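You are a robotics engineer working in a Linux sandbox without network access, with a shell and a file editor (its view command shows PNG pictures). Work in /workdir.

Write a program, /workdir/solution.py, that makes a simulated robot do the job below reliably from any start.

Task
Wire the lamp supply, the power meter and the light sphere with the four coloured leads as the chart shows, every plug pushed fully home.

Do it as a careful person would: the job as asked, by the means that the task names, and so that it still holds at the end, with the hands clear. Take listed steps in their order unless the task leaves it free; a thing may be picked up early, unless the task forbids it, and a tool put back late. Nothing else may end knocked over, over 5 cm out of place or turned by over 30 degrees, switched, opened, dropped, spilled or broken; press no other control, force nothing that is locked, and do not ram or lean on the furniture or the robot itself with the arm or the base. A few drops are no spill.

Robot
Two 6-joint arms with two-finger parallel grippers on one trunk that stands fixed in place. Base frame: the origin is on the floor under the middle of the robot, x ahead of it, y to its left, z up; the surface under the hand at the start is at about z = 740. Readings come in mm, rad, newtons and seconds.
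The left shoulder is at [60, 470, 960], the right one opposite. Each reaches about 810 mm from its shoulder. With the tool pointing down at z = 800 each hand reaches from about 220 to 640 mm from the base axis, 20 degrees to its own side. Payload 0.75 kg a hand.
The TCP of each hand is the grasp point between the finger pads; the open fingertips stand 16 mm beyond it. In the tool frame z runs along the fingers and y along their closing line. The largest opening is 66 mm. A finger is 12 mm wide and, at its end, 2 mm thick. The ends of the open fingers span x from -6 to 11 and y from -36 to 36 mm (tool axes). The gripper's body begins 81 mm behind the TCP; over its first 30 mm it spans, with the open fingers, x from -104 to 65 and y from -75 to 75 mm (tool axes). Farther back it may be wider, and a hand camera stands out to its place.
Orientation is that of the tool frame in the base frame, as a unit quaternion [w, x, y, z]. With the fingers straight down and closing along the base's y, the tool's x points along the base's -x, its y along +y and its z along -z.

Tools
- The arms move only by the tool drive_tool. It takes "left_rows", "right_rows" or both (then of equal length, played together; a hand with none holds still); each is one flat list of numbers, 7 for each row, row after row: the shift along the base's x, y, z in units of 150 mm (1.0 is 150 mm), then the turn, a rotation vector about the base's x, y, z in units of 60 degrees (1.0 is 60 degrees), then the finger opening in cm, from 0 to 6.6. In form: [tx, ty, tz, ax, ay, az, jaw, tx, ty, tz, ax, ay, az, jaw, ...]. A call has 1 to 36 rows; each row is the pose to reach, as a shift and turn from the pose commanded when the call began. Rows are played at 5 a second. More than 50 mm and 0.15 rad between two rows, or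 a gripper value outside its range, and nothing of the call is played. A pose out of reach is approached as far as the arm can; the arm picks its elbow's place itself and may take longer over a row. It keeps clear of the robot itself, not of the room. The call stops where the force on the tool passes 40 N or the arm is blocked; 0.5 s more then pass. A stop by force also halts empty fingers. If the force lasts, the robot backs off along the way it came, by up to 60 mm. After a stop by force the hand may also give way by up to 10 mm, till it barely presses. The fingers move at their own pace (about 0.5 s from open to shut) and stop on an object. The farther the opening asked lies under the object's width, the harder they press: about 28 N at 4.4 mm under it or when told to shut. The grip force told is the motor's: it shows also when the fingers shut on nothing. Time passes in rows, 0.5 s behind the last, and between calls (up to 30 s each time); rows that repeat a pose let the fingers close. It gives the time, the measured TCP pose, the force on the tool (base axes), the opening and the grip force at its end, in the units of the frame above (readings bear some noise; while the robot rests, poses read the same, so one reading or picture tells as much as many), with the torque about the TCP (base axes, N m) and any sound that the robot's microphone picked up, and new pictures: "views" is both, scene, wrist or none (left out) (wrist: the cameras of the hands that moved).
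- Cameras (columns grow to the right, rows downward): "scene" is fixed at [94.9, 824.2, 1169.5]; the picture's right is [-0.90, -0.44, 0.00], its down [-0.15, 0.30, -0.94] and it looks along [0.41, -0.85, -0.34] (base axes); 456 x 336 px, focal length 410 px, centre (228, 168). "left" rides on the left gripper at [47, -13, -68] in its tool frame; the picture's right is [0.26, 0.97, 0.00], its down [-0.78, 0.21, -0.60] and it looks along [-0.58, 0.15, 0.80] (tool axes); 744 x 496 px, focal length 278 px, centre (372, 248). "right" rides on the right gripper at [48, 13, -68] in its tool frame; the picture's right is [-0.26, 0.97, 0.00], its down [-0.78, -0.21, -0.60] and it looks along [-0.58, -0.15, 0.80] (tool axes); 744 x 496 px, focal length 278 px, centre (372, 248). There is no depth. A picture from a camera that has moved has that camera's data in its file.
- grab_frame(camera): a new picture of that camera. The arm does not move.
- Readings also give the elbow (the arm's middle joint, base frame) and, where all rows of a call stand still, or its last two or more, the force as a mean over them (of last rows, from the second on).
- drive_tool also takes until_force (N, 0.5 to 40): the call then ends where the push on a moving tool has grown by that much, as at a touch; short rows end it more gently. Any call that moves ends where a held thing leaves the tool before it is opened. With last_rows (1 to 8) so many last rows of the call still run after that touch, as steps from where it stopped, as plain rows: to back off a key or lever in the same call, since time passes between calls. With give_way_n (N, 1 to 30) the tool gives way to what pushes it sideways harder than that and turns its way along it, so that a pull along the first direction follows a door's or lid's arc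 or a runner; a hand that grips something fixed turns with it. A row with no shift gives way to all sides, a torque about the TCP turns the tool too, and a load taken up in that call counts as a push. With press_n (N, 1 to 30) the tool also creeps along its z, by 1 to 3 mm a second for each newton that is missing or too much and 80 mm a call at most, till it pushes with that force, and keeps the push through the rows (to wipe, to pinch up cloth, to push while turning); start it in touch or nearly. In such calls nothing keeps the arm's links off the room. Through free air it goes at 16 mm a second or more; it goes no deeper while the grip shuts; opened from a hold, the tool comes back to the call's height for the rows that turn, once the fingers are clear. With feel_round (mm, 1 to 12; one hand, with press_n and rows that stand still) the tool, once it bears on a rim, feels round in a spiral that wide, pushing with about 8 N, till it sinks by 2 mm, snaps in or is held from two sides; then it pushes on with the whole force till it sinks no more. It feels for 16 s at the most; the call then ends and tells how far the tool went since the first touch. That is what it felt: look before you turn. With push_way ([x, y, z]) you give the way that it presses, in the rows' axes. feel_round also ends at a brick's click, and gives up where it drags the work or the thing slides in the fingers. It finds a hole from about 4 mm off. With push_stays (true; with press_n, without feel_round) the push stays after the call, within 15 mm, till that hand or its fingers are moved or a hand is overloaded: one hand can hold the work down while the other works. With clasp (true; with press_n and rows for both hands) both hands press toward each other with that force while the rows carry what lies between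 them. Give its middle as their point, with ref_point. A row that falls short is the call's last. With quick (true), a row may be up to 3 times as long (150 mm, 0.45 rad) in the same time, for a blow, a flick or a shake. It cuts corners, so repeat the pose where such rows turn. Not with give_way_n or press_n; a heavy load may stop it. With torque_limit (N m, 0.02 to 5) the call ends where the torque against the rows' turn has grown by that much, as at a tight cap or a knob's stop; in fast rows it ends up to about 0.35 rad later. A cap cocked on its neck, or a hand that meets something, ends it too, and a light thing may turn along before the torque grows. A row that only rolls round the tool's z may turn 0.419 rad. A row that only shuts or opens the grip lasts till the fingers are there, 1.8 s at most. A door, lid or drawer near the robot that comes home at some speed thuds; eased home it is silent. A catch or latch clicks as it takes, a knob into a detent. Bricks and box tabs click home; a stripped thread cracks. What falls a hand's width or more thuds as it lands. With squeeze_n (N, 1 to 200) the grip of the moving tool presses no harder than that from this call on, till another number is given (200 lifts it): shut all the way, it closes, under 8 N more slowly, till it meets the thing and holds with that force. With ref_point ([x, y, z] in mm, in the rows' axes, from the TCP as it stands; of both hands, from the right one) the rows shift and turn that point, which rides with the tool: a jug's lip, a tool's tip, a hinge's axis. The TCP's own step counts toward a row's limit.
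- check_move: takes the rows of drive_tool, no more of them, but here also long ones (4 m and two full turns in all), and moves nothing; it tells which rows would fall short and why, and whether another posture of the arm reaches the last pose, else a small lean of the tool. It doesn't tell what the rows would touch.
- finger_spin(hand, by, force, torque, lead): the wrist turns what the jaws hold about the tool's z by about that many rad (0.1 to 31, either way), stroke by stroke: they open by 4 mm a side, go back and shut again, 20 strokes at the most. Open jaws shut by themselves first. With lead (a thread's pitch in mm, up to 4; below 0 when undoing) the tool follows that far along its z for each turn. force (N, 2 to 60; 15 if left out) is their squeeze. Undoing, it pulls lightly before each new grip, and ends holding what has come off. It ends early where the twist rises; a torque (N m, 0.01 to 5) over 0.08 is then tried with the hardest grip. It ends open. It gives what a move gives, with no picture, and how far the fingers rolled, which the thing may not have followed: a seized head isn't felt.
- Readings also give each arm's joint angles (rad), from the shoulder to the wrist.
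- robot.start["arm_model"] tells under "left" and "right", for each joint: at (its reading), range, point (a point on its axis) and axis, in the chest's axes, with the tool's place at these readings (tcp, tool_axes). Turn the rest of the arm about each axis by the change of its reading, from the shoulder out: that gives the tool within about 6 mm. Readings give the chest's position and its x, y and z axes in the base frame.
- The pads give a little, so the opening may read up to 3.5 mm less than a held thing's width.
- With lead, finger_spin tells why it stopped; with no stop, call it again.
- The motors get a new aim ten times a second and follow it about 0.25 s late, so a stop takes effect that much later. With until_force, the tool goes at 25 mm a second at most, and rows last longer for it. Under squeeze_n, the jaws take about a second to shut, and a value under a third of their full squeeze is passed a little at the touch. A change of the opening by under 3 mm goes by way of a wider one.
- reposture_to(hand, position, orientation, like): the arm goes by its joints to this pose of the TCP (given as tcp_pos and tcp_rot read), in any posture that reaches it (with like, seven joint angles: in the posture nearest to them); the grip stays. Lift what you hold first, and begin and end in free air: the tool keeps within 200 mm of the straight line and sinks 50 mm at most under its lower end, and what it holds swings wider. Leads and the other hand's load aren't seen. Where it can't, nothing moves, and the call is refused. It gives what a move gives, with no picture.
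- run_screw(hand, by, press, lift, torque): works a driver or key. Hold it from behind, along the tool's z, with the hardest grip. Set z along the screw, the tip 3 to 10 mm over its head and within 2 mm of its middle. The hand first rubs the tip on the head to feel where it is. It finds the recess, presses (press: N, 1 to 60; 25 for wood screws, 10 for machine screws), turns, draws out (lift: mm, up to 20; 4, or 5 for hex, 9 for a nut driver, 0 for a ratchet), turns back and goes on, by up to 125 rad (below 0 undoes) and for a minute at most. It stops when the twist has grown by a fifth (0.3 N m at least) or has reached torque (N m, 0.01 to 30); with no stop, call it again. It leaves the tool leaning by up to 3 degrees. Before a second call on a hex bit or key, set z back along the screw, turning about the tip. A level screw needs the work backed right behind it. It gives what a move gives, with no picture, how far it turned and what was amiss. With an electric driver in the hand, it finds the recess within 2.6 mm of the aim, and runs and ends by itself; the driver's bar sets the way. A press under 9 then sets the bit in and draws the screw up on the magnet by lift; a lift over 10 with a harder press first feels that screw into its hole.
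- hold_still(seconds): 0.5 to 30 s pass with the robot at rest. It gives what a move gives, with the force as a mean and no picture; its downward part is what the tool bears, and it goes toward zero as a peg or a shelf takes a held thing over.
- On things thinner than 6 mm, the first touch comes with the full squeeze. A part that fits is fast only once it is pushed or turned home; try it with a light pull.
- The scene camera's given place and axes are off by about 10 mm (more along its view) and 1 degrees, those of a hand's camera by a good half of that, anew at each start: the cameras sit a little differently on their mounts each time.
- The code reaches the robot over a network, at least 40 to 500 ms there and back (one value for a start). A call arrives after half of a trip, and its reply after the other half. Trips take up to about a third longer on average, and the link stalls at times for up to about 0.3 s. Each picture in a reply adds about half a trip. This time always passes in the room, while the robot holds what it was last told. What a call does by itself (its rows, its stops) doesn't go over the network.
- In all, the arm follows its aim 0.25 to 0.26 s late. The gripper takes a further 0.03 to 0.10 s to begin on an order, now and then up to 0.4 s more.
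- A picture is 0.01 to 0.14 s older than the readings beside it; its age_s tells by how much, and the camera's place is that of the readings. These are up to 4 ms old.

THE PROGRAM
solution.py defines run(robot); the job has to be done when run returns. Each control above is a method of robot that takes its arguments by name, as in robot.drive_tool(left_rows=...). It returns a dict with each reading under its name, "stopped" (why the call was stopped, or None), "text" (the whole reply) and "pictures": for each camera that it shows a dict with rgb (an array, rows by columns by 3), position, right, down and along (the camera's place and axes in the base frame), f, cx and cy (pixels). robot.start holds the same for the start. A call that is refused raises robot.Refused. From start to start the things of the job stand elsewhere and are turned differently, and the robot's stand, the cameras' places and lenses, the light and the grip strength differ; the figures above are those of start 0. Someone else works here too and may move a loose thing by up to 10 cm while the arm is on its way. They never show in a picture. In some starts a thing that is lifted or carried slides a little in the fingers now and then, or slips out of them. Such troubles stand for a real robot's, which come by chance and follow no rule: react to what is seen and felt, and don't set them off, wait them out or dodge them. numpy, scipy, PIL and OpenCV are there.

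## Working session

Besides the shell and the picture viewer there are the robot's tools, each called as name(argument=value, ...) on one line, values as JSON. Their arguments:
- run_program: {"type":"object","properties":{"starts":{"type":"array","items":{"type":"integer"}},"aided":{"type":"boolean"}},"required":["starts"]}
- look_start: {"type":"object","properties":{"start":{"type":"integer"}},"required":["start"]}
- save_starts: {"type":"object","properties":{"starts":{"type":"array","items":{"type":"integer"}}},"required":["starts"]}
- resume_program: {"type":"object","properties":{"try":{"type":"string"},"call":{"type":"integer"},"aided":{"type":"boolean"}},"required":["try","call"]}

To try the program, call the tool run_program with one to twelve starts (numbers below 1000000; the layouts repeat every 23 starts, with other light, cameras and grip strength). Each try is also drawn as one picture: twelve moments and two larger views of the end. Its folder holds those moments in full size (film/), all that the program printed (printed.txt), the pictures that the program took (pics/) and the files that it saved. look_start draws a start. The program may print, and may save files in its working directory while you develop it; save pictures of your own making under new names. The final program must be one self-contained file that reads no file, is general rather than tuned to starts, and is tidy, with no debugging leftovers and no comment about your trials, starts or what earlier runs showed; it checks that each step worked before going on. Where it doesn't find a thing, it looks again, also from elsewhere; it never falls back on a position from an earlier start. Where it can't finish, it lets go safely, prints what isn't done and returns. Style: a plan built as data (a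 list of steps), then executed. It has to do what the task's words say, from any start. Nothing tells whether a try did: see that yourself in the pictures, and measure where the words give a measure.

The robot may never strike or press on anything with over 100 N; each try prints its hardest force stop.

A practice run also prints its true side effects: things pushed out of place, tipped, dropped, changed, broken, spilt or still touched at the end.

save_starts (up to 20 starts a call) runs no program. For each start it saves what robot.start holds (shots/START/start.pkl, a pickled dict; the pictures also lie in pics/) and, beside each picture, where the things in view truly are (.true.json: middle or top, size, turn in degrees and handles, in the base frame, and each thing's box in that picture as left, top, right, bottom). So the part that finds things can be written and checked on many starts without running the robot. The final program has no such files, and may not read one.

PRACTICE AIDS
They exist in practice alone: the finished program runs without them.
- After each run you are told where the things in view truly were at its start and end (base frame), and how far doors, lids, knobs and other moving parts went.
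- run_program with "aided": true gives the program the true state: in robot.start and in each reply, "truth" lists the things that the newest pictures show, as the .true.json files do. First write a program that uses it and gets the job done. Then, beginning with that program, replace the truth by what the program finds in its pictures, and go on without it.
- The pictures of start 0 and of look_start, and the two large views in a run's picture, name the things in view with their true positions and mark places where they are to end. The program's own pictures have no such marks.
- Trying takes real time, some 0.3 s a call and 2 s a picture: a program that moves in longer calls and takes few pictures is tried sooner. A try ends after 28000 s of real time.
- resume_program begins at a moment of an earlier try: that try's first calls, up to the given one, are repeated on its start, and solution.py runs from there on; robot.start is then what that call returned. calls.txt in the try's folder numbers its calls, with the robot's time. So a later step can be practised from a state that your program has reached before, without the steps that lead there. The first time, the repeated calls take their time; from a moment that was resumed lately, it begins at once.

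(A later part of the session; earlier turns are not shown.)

View /workdir/tmp/m206.png

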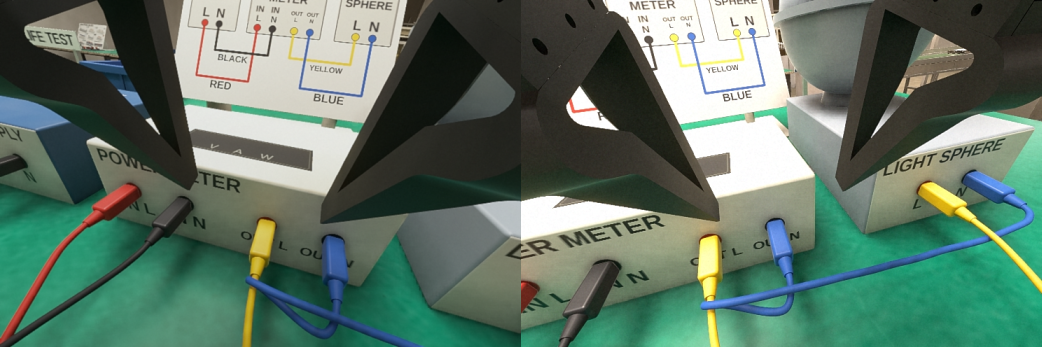

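run_program(starts=[217,218,219,220,221,222,223,224,225,227,238,229])

```text
start 217: the program ran to its end; ended at 427 s after 312 calls; force stops 0; side effects: none; picture: runs/021_start217/film.png
truly, at the start (base frame, mm): red lead middle [293.0, 100.0, 743.0]; red plug middle [400.0, 154.0, 746.0], turned -96.0 degrees; red plug middle [387.0, 25.0, 746.0], turned -96.0 degrees; black lead middle [293.0, 250.0, 743.0]; black plug middle [367.0, 344.0, 746.0], turned -71.0 degrees; black plug middle [409.0, 221.0, 746.0], turned -71.0 degrees; yellow lead middle [357.0, -205.0, 743.0]; yellow plug middle [439.0, -117.0, 746.0], turned -76.0 degrees; yellow plug middle [470.0, -243.0, 746.0], turned -76.0 degrees; blue lead middle [325.0, -71.0, 744.0]; blue plug middle [440.0, -35.0, 746.0], turned -106.0 degrees; blue plug middle [401.0, -170.0, 747.0], turned -112.0 degrees
truly, at the end (base frame, mm): red lead middle [399.0, 175.0, 768.0]; red plug middle [493.0, 265.0, 785.0], turned -90.0 degrees; red plug middle [492.0, 85.0, 785.0], turned -90.0 degrees; black lead middle [398.0, 125.0, 770.0]; black plug middle [492.0, 215.0, 785.0], turned -90.0 degrees; black plug middle [492.0, 35.0, 785.0], turned -90.0 degrees; yellow lead middle [403.0, -141.0, 769.0]; yellow plug middle [492.0, -35.0, 785.0], turned -90.0 degrees; yellow plug middle [492.0, -225.0, 785.0], turned -90.0 degrees; blue lead middle [402.0, -170.0, 770.0]; blue plug middle [492.0, -85.0, 785.0], turned -90.0 degrees; blue plug middle [492.0, -275.0, 785.0], turned -91.0 degrees
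calibrate left: done
calibrate right: done
find red: done
find black: done
find yellow: done
find blue: done
compare red and black: done
compare red and yellow: done
compare red and blue: done
compare black and yellow: done
compare black and blue: done
compare yellow and blue: done
find red: done
find black: done
find yellow: done
find blue: done
connect meter OUT N: done
connect sphere L: done
connect sphere N: done
connect meter OUT L: done
connect meter IN L: done
connect meter IN N: done
connect supply L: done
connect supply N: done
inspect supply L: done
inspect supply N: done
inspect meter IN L: done
inspect meter IN N: done
inspect meter OUT L: done
inspect meter OUT N: done
inspect sphere L: done
inspect sphere N: done
park left: done
park right: done
All eight plugs are home.

start 218: the program ran to its end; ended at 525 s after 348 calls; force stops 0; side effects: none; picture: runs/021_start218/film.png
truly, at the start (base frame, mm): red lead middle [329.0, -64.0, 744.0]; red plug middle [448.0, -56.0, 746.0], turned -119.0 degrees; red plug middle [384.0, -172.0, 747.0], turned -121.0 degrees; black lead middle [292.0, 118.0, 743.0]; black plug middle [375.0, 205.0, 746.0], turned -76.0 degrees; black plug middle [406.0, 78.0, 746.0], turned -76.0 degrees; yellow lead middle [330.0, -416.0, 743.0]; yellow plug middle [424.0, -342.0, 746.0], turned -85.0 degrees; yellow plug middle [436.0, -471.0, 746.0], turned -85.0 degrees; blue lead middle [351.0, -177.0, 743.0]; blue plug middle [454.0, -114.0, 746.0], turned -91.0 degrees; blue plug middle [451.0, -244.0, 746.0], turned -91.0 degrees
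truly, at the end (base frame, mm): red lead middle [399.0, 75.0, 769.0]; red plug middle [492.0, 165.0, 785.0], turned -90.0 degrees; red plug middle [492.0, -15.0, 785.0], turned -91.0 degrees; black lead middle [404.0, 19.0, 770.0]; black plug middle [492.0, 115.0, 785.0], turned -90.0 degrees; black plug middle [492.0, -65.0, 785.0], turned -90.0 degrees; yellow lead middle [402.0, -238.0, 770.0]; yellow plug middle [492.0, -135.0, 785.0], turned -89.0 degrees; yellow plug middle [492.0, -325.0, 785.0], turned -90.0 degrees; blue lead middle [404.0, -268.0, 768.0]; blue plug middle [492.0, -185.0, 785.0], turned -90.0 degrees; blue plug middle [492.0, -375.0, 785.0], turned -90.0 degrees
calibrate left: done
calibrate right: done
find red: done
find black: done
find yellow: done
find blue: done
compare red and black: done
compare red and yellow: done
compare red and blue: done
compare black and yellow: done
compare black and blue: done
compare yellow and blue: done
find red: done
find black: done
find yellow: done
find blue: done
connect supply N: done
connect supply L: done
connect meter IN L: done
connect meter IN N: another lead lies over the black plug
connect meter IN N: the black plug sits badly in the fingers
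connect meter IN N: done
connect meter OUT N: done
connect meter OUT L: done
connect sphere L: done
connect sphere N: the blue plug sits badly in the fingers
connect sphere N: done
inspect supply L: done
inspect supply N: done
inspect meter IN L: done
inspect meter IN N: done
inspect meter OUT L: done
inspect meter OUT N: done
inspect sphere L: done
inspect sphere N: done
park left: done
park right: done
All eight plugs are home.

start 219: the program ran to its end; ended at 702 s after 425 calls; force stops 0; side effects: none; picture: runs/021_start219/film.png
truly, at the start (base frame, mm): red lead middle [259.0, 80.0, 743.0]; red plug middle [345.0, 164.0, 746.0], turned -78.0 degrees; red plug middle [371.0, 37.0, 746.0], turned -78.0 degrees; black lead middle [256.0, 311.0, 743.0]; black plug middle [359.0, 372.0, 746.0], turned -93.0 degrees; black plug middle [354.0, 242.0, 746.0], turned -93.0 degrees; yellow lead middle [294.0, -136.0, 743.0]; yellow plug middle [410.0, -107.0, 746.0], turned -108.0 degrees; yellow plug middle [369.0, -230.0, 746.0], turned -110.0 degrees; blue lead middle [286.0, -145.0, 744.0]; blue plug middle [349.0, -52.0, 746.0], turned -72.0 degrees; blue plug middle [414.0, -178.0, 746.0], turned -77.0 degrees
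truly, at the end (base frame, mm): red lead middle [354.0, 161.0, 770.0]; red plug middle [442.0, 265.0, 785.0], turned -90.0 degrees; red plug middle [442.0, 85.0, 785.0], turned -90.0 degrees; black lead middle [351.0, 132.0, 768.0]; black plug middle [442.0, 215.0, 785.0], turned -90.0 degrees; black plug middle [442.0, 35.0, 785.0], turned -90.0 degrees; yellow lead middle [351.0, -134.0, 768.0]; yellow plug middle [442.0, -35.0, 785.0], turned -90.0 degrees; yellow plug middle [442.0, -225.0, 785.0], turned -90.0 degrees; blue lead middle [351.0, -178.0, 767.0]; blue plug middle [442.0, -85.0, 785.0], turned -90.0 degrees; blue plug middle [442.0, -275.0, 785.0], turned -90.0 degrees
calibrate left: done
calibrate right: done
find red: done
find black: done
find yellow: done
find blue: done
compare red and black: done
compare red and yellow: done
compare red and blue: done
compare black and yellow: done
compare black and blue: done
compare yellow and blue: done
find red: done
find black: done
find yellow: done
find blue: done
connect meter OUT N: done
connect sphere N: done
connect sphere L: done
connect meter OUT L: the yellow plug lies where no hand can take it
connect meter OUT L: done
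connect meter IN L: done
connect meter IN N: done
connect supply L: another lead lies over the red plug
connect supply L: another lead lies over the red plug
connect supply L: another lead rides on the red plug
connect supply L: done
connect supply N: done
inspect supply L: done
inspect supply N: done
inspect meter IN L: done
inspect meter IN N: done
inspect meter OUT L: done
inspect meter OUT N: done
inspect sphere L: done
inspect sphere N: done
park left: done
park right: done
All eight plugs are home.

start 220: the program ran to its end; ended at 718 s after 429 calls; force stops 1, the hardest at 40 N; side effects: none; picture: runs/021_start220/film.png
truly, at the start (base frame, mm): red lead middle [314.0, 62.0, 742.0]; red plug middle [420.0, 120.0, 746.0], turned -94.0 degrees; red plug middle [410.0, -10.0, 747.0], turned -94.0 degrees; black lead middle [319.0, 304.0, 742.0]; black plug middle [414.0, 378.0, 746.0], turned -85.0 degrees; black plug middle [425.0, 248.0, 746.0], turned -85.0 degrees; yellow lead middle [396.0, -291.0, 743.0]; yellow plug middle [465.0, -194.0, 746.0], turned -68.0 degrees; yellow plug middle [513.0, -314.0, 746.0], turned -68.0 degrees; blue lead middle [412.0, 30.0, 743.0]; blue plug middle [510.0, 99.0, 746.0], turned -87.0 degrees; blue plug middle [516.0, -31.0, 746.0], turned -87.0 degrees
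truly, at the end (base frame, mm): red lead middle [449.0, 223.0, 767.0]; red plug middle [542.0, 315.0, 785.0], turned -90.0 degrees; red plug middle [542.0, 135.0, 785.0], turned -90.0 degrees; black lead middle [450.0, 175.0, 768.0]; black plug middle [542.0, 265.0, 785.0], turned -90.0 degrees; black plug middle [542.0, 85.0, 785.0], turned -89.0 degrees; yellow lead middle [452.0, -86.0, 764.0]; yellow plug middle [542.0, 15.0, 785.0], turned -91.0 degrees; yellow plug middle [542.0, -175.0, 785.0], turned -90.0 degrees; blue lead middle [451.0, -133.0, 767.0]; blue plug middle [542.0, -35.0, 785.0], turned -90.0 degrees; blue plug middle [542.0, -225.0, 785.0], turned -90.0 degrees
calibrate left: done
calibrate right: done
find red: done
find black: done
find yellow: done
find blue: done
compare red and black: done
compare red and yellow: done
compare red and blue: done
compare black and yellow: done
compare black and blue: done
compare yellow and blue: done
find red: done
find black: done
find yellow: done
find blue: done
connect meter IN N: done
connect supply L: done
connect meter OUT L: done
connect sphere L: done
connect sphere N: done
connect meter OUT N: another lead lies over the blue plug
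connect meter OUT N: the right hand met something on its way
connect meter OUT N: done
connect meter IN L: done
connect supply N: done
inspect supply L: done
inspect supply N: done
inspect meter IN L: done
inspect meter IN N: done
inspect meter OUT L: done
inspect meter OUT N: done
inspect sphere L: done
inspect sphere N: done
find red: done
find black: done
find yellow: done
find blue: done
connect supply L: done
connect meter IN N: done
connect meter OUT L: done
connect sphere L: done
connect sphere N: done
inspect supply L: done
inspect supply N: done
inspect meter IN L: done
inspect meter IN N: done
inspect meter OUT L: done
inspect meter OUT N: done
inspect sphere L: done
inspect sphere N: done
park left: done
park right: done
All eight plugs are home.

start 221: the program ran to its end; ended at 720 s after 432 calls; force stops 0; side effects: none; picture: runs/021_start221/film.png
truly, at the start (base frame, mm): red lead middle [280.0, -4.0, 743.0]; red plug middle [393.0, 37.0, 746.0], turned -103.0 degrees; red plug middle [364.0, -90.0, 747.0], turned -103.0 degrees; black lead middle [300.0, 304.0, 743.0]; black plug middle [417.0, 333.0, 746.0], turned -109.0 degrees; black plug middle [374.0, 210.0, 746.0], turned -109.0 degrees; yellow lead middle [372.0, -361.0, 743.0]; yellow plug middle [428.0, -256.0, 746.0], turned -61.0 degrees; yellow plug middle [492.0, -369.0, 746.0], turned -61.0 degrees; blue lead middle [351.0, -118.0, 743.0]; blue plug middle [421.0, -21.0, 746.0], turned -69.0 degrees; blue plug middle [468.0, -142.0, 746.0], turned -69.0 degrees
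truly, at the end (base frame, mm): red lead middle [351.0, 174.0, 767.0]; red plug middle [442.0, 265.0, 785.0], turned -90.0 degrees; red plug middle [442.0, 85.0, 785.0], turned -90.0 degrees; black lead middle [348.0, 125.0, 772.0]; black plug middle [442.0, 215.0, 785.0], turned -90.0 degrees; black plug middle [442.0, 35.0, 785.0], turned -90.0 degrees; yellow lead middle [352.0, -139.0, 769.0]; yellow plug middle [442.0, -35.0, 785.0], turned -90.0 degrees; yellow plug middle [442.0, -225.0, 785.0], turned -90.0 degrees; blue lead middle [353.0, -169.0, 768.0]; blue plug middle [442.0, -85.0, 785.0], turned -90.0 degrees; blue plug middle [442.0, -275.0, 785.0], turned -91.0 degrees
calibrate left: done
calibrate right: done
find red: done
find black: done
find yellow: done
find blue: done
compare red and black: done
compare red and yellow: done
compare red and blue: done
compare black and yellow: done
compare black and blue: done
compare yellow and blue: done
find red: done
find black: done
find yellow: done
find blue: done
connect supply L: done
connect meter IN L: done
connect meter IN N: done
connect supply N: the black plug lies where no hand can take it
connect supply N: done
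connect meter OUT N: done
connect meter OUT L: the yellow plug sits badly in the fingers
connect meter OUT L: done
connect sphere L: done
connect sphere N: the blue plug lies where no hand can take it
connect sphere N: done
inspect supply L: done
inspect supply N: done
inspect meter IN L: done
inspect meter IN N: done
inspect meter OUT L: done
inspect meter OUT N: done
inspect sphere L: done
inspect sphere N: done
find red: done
find black: done
find yellow: done
find blue: done
connect sphere L: done
inspect supply L: done
inspect supply N: done
inspect meter IN L: done
inspect meter IN N: done
inspect meter OUT L: done
inspect meter OUT N: done
inspect sphere L: done
inspect sphere N: done
find red: done
find black: done
find yellow: done
find blue: done
connect supply L: done
inspect supply L: done
inspect supply N: done
inspect meter IN L: done
inspect meter IN N: done
inspect meter OUT L: done
inspect meter OUT N: done
inspect sphere L: done
inspect sphere N: done
park left: done
park right: done
All eight plugs are home.

start 222: the program ran to its end; ended at 553 s after 307 calls; force stops 0; side effects: none; picture: runs/021_start222/film.png
truly, at the start (base frame, mm): red lead middle [267.0, -5.0, 743.0]; red plug middle [360.0, 71.0, 746.0], turned -84.0 degrees; red plug middle [375.0, -59.0, 747.0], turned -85.0 degrees; black lead middle [245.0, 264.0, 741.0]; black plug middle [356.0, 309.0, 746.0], turned -101.0 degrees; black plug middle [332.0, 181.0, 746.0], turned -101.0 degrees; yellow lead middle [270.0, -309.0, 742.0]; yellow plug middle [349.0, -219.0, 746.0], turned -74.0 degrees; yellow plug middle [385.0, -344.0, 746.0], turned -74.0 degrees; blue lead middle [351.0, -47.0, 743.0]; blue plug middle [463.0, -3.0, 746.0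], turned -101.0 degrees; blue plug middle [438.0, -131.0, 746.0], turned -101.0 degrees
truly, at the end (base frame, mm): red lead middle [399.0, 175.0, 768.0]; red plug middle [492.0, 265.0, 785.0], turned -90.0 degrees; red plug middle [492.0, 85.0, 785.0], turned -90.0 degrees; black lead middle [398.0, 125.0, 770.0]; black plug middle [492.0, 215.0, 785.0], turned -90.0 degrees; black plug middle [492.0, 35.0, 785.0], turned -90.0 degrees; yellow lead middle [402.0, -141.0, 771.0]; yellow plug middle [492.0, -35.0, 785.0], turned -89.0 degrees; yellow plug middle [492.0, -225.0, 785.0], turned -90.0 degrees; blue lead middle [403.0, -169.0, 768.0]; blue plug middle [492.0, -85.0, 785.0], turned -90.0 degrees; blue plug middle [493.0, -275.0, 785.0], turned -90.0 degrees
calibrate left: done
calibrate right: done
find red: done
find black: done
find yellow: done
find blue: done
compare red and black: done
compare red and yellow: done
compare red and blue: done
compare black and yellow: done
compare black and blue: done
compare yellow and blue: done
find red: done
find black: done
find yellow: done
find blue: done
connect meter IN N: done
connect supply L: done
connect meter IN L: done
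connect supply N: done
connect meter OUT N: done
connect meter OUT L: done
connect sphere L: done
connect sphere N: done
inspect supply L: done
inspect supply N: done
inspect meter IN L: done
inspect meter IN N: done
inspect meter OUT L: done
inspect meter OUT N: done
inspect sphere L: done
inspect sphere N: done
find red: done
find black: done
find yellow: done
find blue: done
connect sphere L: done
inspect supply L: done
inspect supply N: done
inspect meter IN L: done
inspect meter IN N: done
inspect meter OUT L: done
inspect meter OUT N: done
inspect sphere L: done
inspect sphere N: done
park left: done
park right: done
All eight plugs are home.

start 223: the program ran to its end; ended at 802 s after 391 calls; force stops 1, the hardest at 40 N; side effects: none; picture: runs/021_start223/film.png
truly, at the start (base frame, mm): red lead middle [240.0, 59.0, 744.0]; red plug middle [326.0, 152.0, 746.0], turned -68.0 degrees; red plug middle [349.0, 19.0, 748.0], turned -75.0 degrees; black lead middle [346.0, 370.0, 743.0]; black plug middle [464.0, 388.0, 746.0], turned -114.0 degrees; black plug middle [410.0, 269.0, 746.0], turned -114.0 degrees; yellow lead middle [250.0, -271.0, 743.0]; yellow plug middle [349.0, -205.0, 746.0], turned -89.0 degrees; yellow plug middle [351.0, -335.0, 746.0], turned -89.0 degrees; blue lead middle [289.0, -36.0, 743.0]; blue plug middle [410.0, -32.0, 746.0], turned -120.0 degrees; blue plug middle [342.0, -143.0, 746.0], turned -121.0 degrees
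truly, at the end (base frame, mm): red lead middle [362.0, 164.0, 764.0]; red plug middle [443.0, 265.0, 785.0], turned -90.0 degrees; red plug middle [443.0, 85.0, 785.0], turned -90.0 degrees; black lead middle [350.0, 125.0, 766.0]; black plug middle [442.0, 215.0, 785.0], turned -90.0 degrees; black plug middle [442.0, 35.0, 785.0], turned -90.0 degrees; yellow lead middle [350.0, -130.0, 771.0]; yellow plug middle [442.0, -35.0, 785.0], turned -90.0 degrees; yellow plug middle [442.0, -225.0, 785.0], turned -90.0 degrees; blue lead middle [351.0, -178.0, 768.0]; blue plug middle [442.0, -85.0, 785.0], turned -90.0 degrees; blue plug middle [442.0, -275.0, 785.0], turned -91.0 degrees
calibrate left: done
calibrate right: done
find red: done
find black: done
find yellow: done
find blue: done
compare red and black: done
compare red and yellow: done
compare red and blue: done
compare black and yellow: done
compare black and blue: done
compare yellow and blue: done
find red: done
find black: done
find yellow: done
find blue: done
connect meter IN L: the red plug sits badly in the fingers
connect meter IN L: done
connect meter IN N: done
connect supply L: another lead lies over the red plug
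connect supply L: another lead lies over the red plug
connect supply L: done
connect supply N: another lead lies over the black plug
connect supply N: done
connect meter OUT N: done
connect meter OUT L: done
connect sphere L: done
connect sphere N: another lead lies over the blue plug
connect sphere N: done
inspect supply L: done
inspect supply N: done
inspect meter IN L: done
inspect meter IN N: done
inspect meter OUT L: done
inspect meter OUT N: done
inspect sphere L: done
inspect sphere N: done
park left: done
park right: done
All eight plugs are home.

start 224: the program ran to its end; ended at 573 s after 358 calls; force stops 0; side effects: none; picture: runs/021_start224/film.png
truly, at the start (base frame, mm): red lead middle [323.0, 18.0, 743.0]; red plug middle [447.0, 45.0, 746.0], turned -116.0 degrees; red plug middle [390.0, -72.0, 746.0], turned -116.0 degrees; black lead middle [274.0, 151.0, 743.0]; black plug middle [382.0, 204.0, 746.0], turned -97.0 degrees; black plug middle [366.0, 75.0, 746.0], turned -97.0 degrees; yellow lead middle [305.0, -246.0, 744.0]; yellow plug middle [412.0, -193.0, 746.0], turned -97.0 degrees; yellow plug middle [398.0, -322.0, 746.0], turned -96.0 degrees; blue lead middle [318.0, -168.0, 743.0]; blue plug middle [429.0, -122.0, 746.0], turned -100.0 degrees; blue plug middle [405.0, -250.0, 746.0], turned -100.0 degrees
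truly, at the end (base frame, mm): red lead middle [399.0, 66.0, 769.0]; red plug middle [492.0, 165.0, 785.0], turned -90.0 degrees; red plug middle [492.0, -15.0, 785.0], turned -90.0 degrees; black lead middle [402.0, 29.0, 769.0]; black plug middle [492.0, 115.0, 785.0], turned -90.0 degrees; black plug middle [492.0, -65.0, 785.0], turned -90.0 degrees; yellow lead middle [425.0, -250.0, 787.0]; yellow plug middle [492.0, -135.0, 785.0], turned -89.0 degrees; yellow plug middle [492.0, -325.0, 785.0], turned -91.0 degrees; blue lead middle [407.0, -290.0, 776.0]; blue plug middle [492.0, -185.0, 785.0], turned -90.0 degrees; blue plug middle [492.0, -375.0, 785.0], turned -90.0 degrees
calibrate left: done
calibrate right: done
find red: done
find black: done
find yellow: done
find blue: done
compare red and black: done
compare red and yellow: done
compare red and blue: done
compare black and yellow: done
compare black and blue: done
compare yellow and blue: done
find red: done
find black: done
find yellow: done
find blue: done
connect supply N: done
connect supply L: done
connect meter IN L: done
connect meter IN N: another lead lies over the black plug
connect meter IN N: done
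connect meter OUT L: done
connect sphere L: done
connect meter OUT N: done
connect sphere N: another lead lies over the blue plug
connect sphere N: the blue plug sits badly in the fingers
connect sphere N: done
inspect supply L: done
inspect supply N: done
inspect meter IN L: done
inspect meter IN N: done
inspect meter OUT L: done
inspect meter OUT N: done
inspect sphere L: done
inspect sphere N: done
park left: done
park right: done
All eight plugs are home.

start 225: the program ran to its end; ended at 675 s after 426 calls; force stops 0; side effects: none; picture: runs/021_start225/film.png
truly, at the start (base frame, mm): red lead middle [241.0, 84.0, 744.0]; red plug middle [336.0, 158.0, 746.0], turned -85.0 degrees; red plug middle [348.0, 28.0, 746.0], turned -85.0 degrees; black lead middle [272.0, 294.0, 743.0]; black plug middle [381.0, 344.0, 746.0], turned -98.0 degrees; black plug middle [363.0, 216.0, 746.0], turned -98.0 degrees; yellow lead middle [296.0, -296.0, 743.0]; yellow plug middle [400.0, -237.0, 746.0], turned -93.0 degrees; yellow plug middle [393.0, -367.0, 746.0], turned -93.0 degrees; blue lead middle [282.0, 48.0, 743.0]; blue plug middle [391.0, 99.0, 746.0], turned -97.0 degrees; blue plug middle [374.0, -30.0, 746.0], turned -98.0 degrees
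truly, at the end (base frame, mm): red lead middle [353.0, 160.0, 765.0]; red plug middle [442.0, 265.0, 785.0], turned -90.0 degrees; red plug middle [443.0, 85.0, 785.0], turned -90.0 degrees; black lead middle [350.0, 123.0, 766.0]; black plug middle [442.0, 215.0, 785.0], turned -90.0 degrees; black plug middle [442.0, 35.0, 785.0], turned -90.0 degrees; yellow lead middle [351.0, -131.0, 768.0]; yellow plug middle [442.0, -35.0, 785.0], turned -90.0 degrees; yellow plug middle [442.0, -225.0, 785.0], turned -90.0 degrees; blue lead middle [352.0, -170.0, 766.0]; blue plug middle [442.0, -85.0, 785.0], turned -90.0 degrees; blue plug middle [442.0, -275.0, 785.0], turned -91.0 degrees
calibrate left: done
calibrate right: done
find red: done
find black: done
find yellow: done
find blue: done
compare red and black: done
compare red and yellow: done
compare red and blue: done
compare black and yellow: done
compare black and blue: done
compare yellow and blue: done
find red: done
find black: done
find yellow: done
find blue: done
connect meter IN L: another lead lies over the red plug
connect meter IN L: done
connect supply L: done
connect sphere N: done
connect meter OUT N: done
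connect meter OUT L: done
connect sphere L: another lead lies over the yellow plug
connect sphere L: done
connect meter IN N: another lead lies over the black plug
connect meter IN N: done
connect supply N: another lead lies over the black plug
connect supply N: the black plug sits badly in the fingers
connect supply N: another lead lies over the black plug
connect supply N: done
inspect supply L: done
inspect supply N: done
inspect meter IN L: done
inspect meter IN N: done
inspect meter OUT L: done
inspect meter OUT N: done
inspect sphere L: done
inspect sphere N: done
park left: done
park right: done
All eight plugs are home.

start 227: the program ran to its end; ended at 530 s after 333 calls; force stops 0; side effects: none; picture: runs/021_start227/film.png
truly, at the start (base frame, mm): red lead middle [342.0, 21.0, 743.0]; red plug middle [459.0, 48.0, 746.0], turned -110.0 degrees; red plug middle [415.0, -74.0, 746.0], turned -110.0 degrees; black lead middle [264.0, 155.0, 743.0]; black plug middle [360.0, 226.0, 746.0], turned -86.0 degrees; black plug middle [368.0, 96.0, 746.0], turned -86.0 degrees; yellow lead middle [320.0, -423.0, 743.0]; yellow plug middle [407.0, -340.0, 746.0], turned -79.0 degrees; yellow plug middle [431.0, -468.0, 746.0], turned -79.0 degrees; blue lead middle [257.0, -146.0, 743.0]; blue plug middle [375.0, -125.0, 746.0], turned -113.0 degrees; blue plug middle [325.0, -245.0, 746.0], turned -113.0 degrees
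truly, at the end (base frame, mm): red lead middle [350.0, 66.0, 768.0]; red plug middle [442.0, 165.0, 785.0], turned -89.0 degrees; red plug middle [442.0, -15.0, 785.0], turned -90.0 degrees; black lead middle [350.0, 34.0, 770.0]; black plug middle [442.0, 115.0, 785.0], turned -90.0 degrees; black plug middle [442.0, -65.0, 785.0], turned -90.0 degrees; yellow lead middle [350.0, -229.0, 770.0]; yellow plug middle [442.0, -135.0, 785.0], turned -90.0 degrees; yellow plug middle [442.0, -325.0, 785.0], turned -91.0 degrees; blue lead middle [351.0, -280.0, 769.0]; blue plug middle [442.0, -185.0, 785.0], turned -90.0 degrees; blue plug middle [442.0, -375.0, 785.0], turned -90.0 degrees
calibrate left: done
calibrate right: done
find red: done
find black: done
find yellow: done
find blue: done
compare red and black: done
compare red and yellow: done
compare red and blue: done
compare black and yellow: done
compare black and blue: done
compare yellow and blue: done
find red: done
find black: done
find yellow: done
find blue: done
connect supply L: the red plug sits badly in the fingers
connect supply L: done
connect meter IN L: done
connect meter IN N: done
connect supply N: done
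connect sphere N: done
connect meter OUT N: done
connect meter OUT L: done
connect sphere L: the yellow plug lies where no hand can take it
connect sphere L: done
inspect supply L: done
inspect supply N: done
inspect meter IN L: done
inspect meter IN N: done
inspect meter OUT L: done
inspect meter OUT N: done
inspect sphere L: done
inspect sphere N: done
park left: done
park right: done
All eight plugs are home.

start 238: the program ran to its end; ended at 543 s after 361 calls; force stops 1, the hardest at 40 N; side effects: none; picture: runs/021_start238/film.png
truly, at the start (base frame, mm): red lead middle [385.0, -8.0, 743.0]; red plug middle [477.0, 68.0, 746.0], turned -83.0 degrees; red plug middle [493.0, -61.0, 746.0], turned -83.0 degrees; black lead middle [419.0, 366.0, 743.0]; black plug middle [517.0, 436.0, 746.0], turned -87.0 degrees; black plug middle [523.0, 306.0, 746.0], turned -87.0 degrees; yellow lead middle [408.0, -218.0, 743.0]; yellow plug middle [525.0, -193.0, 746.0], turned -111.0 degrees; yellow plug middle [479.0, -314.0, 746.0], turned -111.0 degrees; blue lead middle [319.0, 51.0, 744.0]; blue plug middle [411.0, 127.0, 746.0], turned -83.0 degrees; blue plug middle [427.0, -2.0, 747.0], turned -83.0 degrees
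truly, at the end (base frame, mm): red lead middle [449.0, 225.0, 770.0]; red plug middle [543.0, 315.0, 785.0], turned -90.0 degrees; red plug middle [542.0, 135.0, 785.0], turned -89.0 degrees; black lead middle [449.0, 175.0, 767.0]; black plug middle [542.0, 265.0, 785.0], turned -90.0 degrees; black plug middle [542.0, 85.0, 785.0], turned -90.0 degrees; yellow lead middle [453.0, -80.0, 765.0]; yellow plug middle [542.0, 15.0, 785.0], turned -89.0 degrees; yellow plug middle [542.0, -175.0, 785.0], turned -90.0 degrees; blue lead middle [458.0, -123.0, 765.0]; blue plug middle [542.0, -35.0, 785.0], turned -90.0 degrees
calibrate left: done
calibrate right: done
find red: done
find black: done
find yellow: done
find blue: done
compare red and black: done
compare red and yellow: done
compare red and blue: done
compare black and yellow: done
compare black and blue: done
compare yellow and blue: done
find red: done
find black: done
find yellow: done
find blue: done
connect sphere N: done
connect meter OUT N: the blue plug sits badly in the fingers
connect meter OUT N: done
connect meter IN N: done
connect supply N: done
connect supply L: done
connect meter IN L: done
connect meter OUT L: done
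connect sphere L: the yellow plug sits badly in the fingers
connect sphere L: done
inspect supply L: done
inspect supply N: done
inspect meter IN L: done
inspect meter IN N: done
inspect meter OUT L: done
inspect meter OUT N: done
inspect sphere L: done
inspect sphere N: done
park left: done
park right: done
All eight plugs are home.

start 229: the program ran to its end; ended at 455 s after 278 calls; force stops 0; side effects: none; picture: runs/021_start229/film.png
truly, at the start (base frame, mm): red lead middle [258.0, 30.0, 744.0]; red plug middle [373.0, 61.0, 746.0], turned -108.0 degrees; red plug middle [334.0, -63.0, 747.0], turned -109.0 degrees; black lead middle [247.0, 243.0, 743.0]; black plug middle [323.0, 335.0, 746.0], turned -72.0 degrees; black plug middle [363.0, 211.0, 746.0], turned -72.0 degrees; yellow lead middle [247.0, -230.0, 743.0]; yellow plug middle [364.0, -203.0, 746.0], turned -109.0 degrees; yellow plug middle [321.0, -325.0, 746.0], turned -109.0 degrees; blue lead middle [307.0, -78.0, 743.0]; blue plug middle [396.0, 3.0, 746.0], turned -81.0 degrees; blue plug middle [417.0, -125.0, 746.0], turned -81.0 degrees
truly, at the end (base frame, mm): red lead middle [351.0, 163.0, 767.0]; red plug middle [442.0, 265.0, 785.0], turned -89.0 degrees; red plug middle [442.0, 85.0, 785.0], turned -90.0 degrees; black lead middle [351.0, 135.0, 769.0]; black plug middle [442.0, 215.0, 785.0], turned -90.0 degrees; black plug middle [442.0, 35.0, 785.0], turned -90.0 degrees; yellow lead middle [350.0, -134.0, 770.0]; yellow plug middle [442.0, -36.0, 785.0], turned -88.0 degrees; yellow plug middle [442.0, -225.0, 785.0], turned -90.0 degrees; blue lead middle [402.0, -135.0, 784.0]; blue plug middle [442.0, -85.0, 785.0], turned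 -90.0 degrees; blue plug middle [442.0, -274.0, 785.0], turned -93.0 degrees
calibrate left: done
calibrate right: done
find red: done
find black: done
find yellow: done
find blue: done
compare red and black: done
compare red and yellow: done
compare red and blue: done
compare black and yellow: done
compare black and blue: done
compare yellow and blue: done
find red: done
find black: done
find yellow: done
find blue: done
connect sphere N: done
connect supply L: done
connect meter IN L: done
connect meter OUT N: the blue plug is not where it was
connect meter OUT N: done
connect meter OUT L: done
connect sphere L: done
connect meter IN N: done
connect supply N: done
inspect supply L: done
inspect supply N: done
inspect meter IN L: done
inspect meter IN N: done
inspect meter OUT L: done
inspect meter OUT N: done
inspect sphere L: done
inspect sphere N: done
park left: done
park right: done
All eight plugs are home.
```

```bash
cd /workdir; head -3 runs/021_start223/calls.txt | cut -c1-200; for s in 220 223 238; do echo == $s; grep -n -i -E "stop|block|limit" runs/021_start$s/calls.txt | cut -c1-220; done; echo; grep -c -i -E "thud|left the tool" runs/02[01]_*/calls.txt | grep -v ":0"; cat runs/02[01]_*/printed.txt | grep -v ": done" | sed -E 's/^connect [^:]*: //; s/(red|black|yellow|blue) //' | sort | uniq -c; python3 - <<'E'
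import cv2,glob,numpy as np
ims=[]
for s,i in ((238,-1),(224,-2),(229,-3)):
    F=sorted(f for f in glob.glob(f'runs/021_start{s}/pics/*.png') if 'scene' not in f)
    ims.append(cv2.resize(cv2.imread(F[i])[::-1,::-1],None,fx=0.7,fy=0.7,interpolation=cv2.INTER_AREA))
cv2.imwrite('tmp/m21.png',np.hstack(ims))
E
```

```text
1 2.4 s drive_tool
2 5.4 s drive_tool
3 5.9 s grab_frame
== 220
== 223
== 238

     24 All eight plugs are home.
     26 another lead lies over the plug
      3 another lead rides on the plug
      3 the plug is not where it was
      5 the plug lies where no hand can take it
     13 the plug sits badly in the fingers
      1 the right hand met something on its way
```

View /workdir/tmp/m21.png

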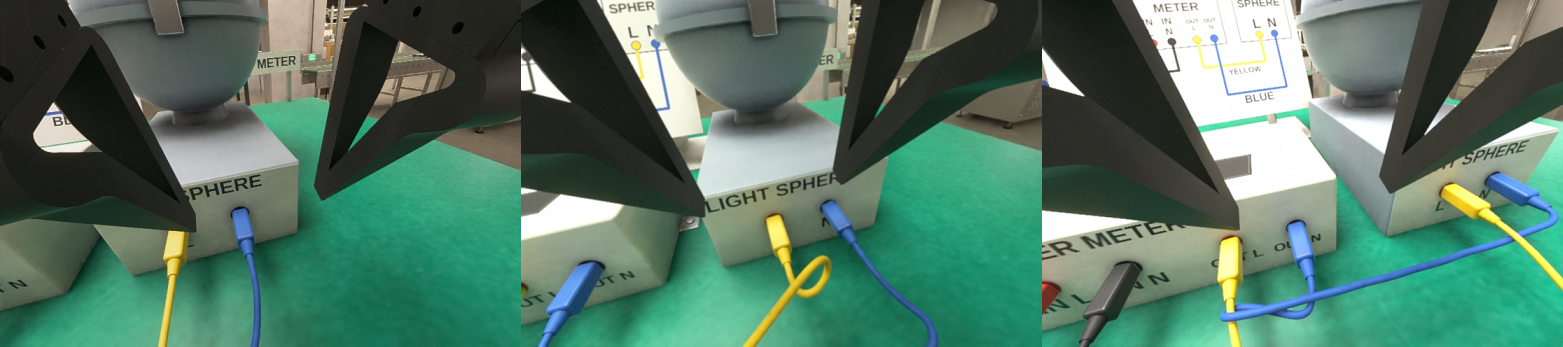

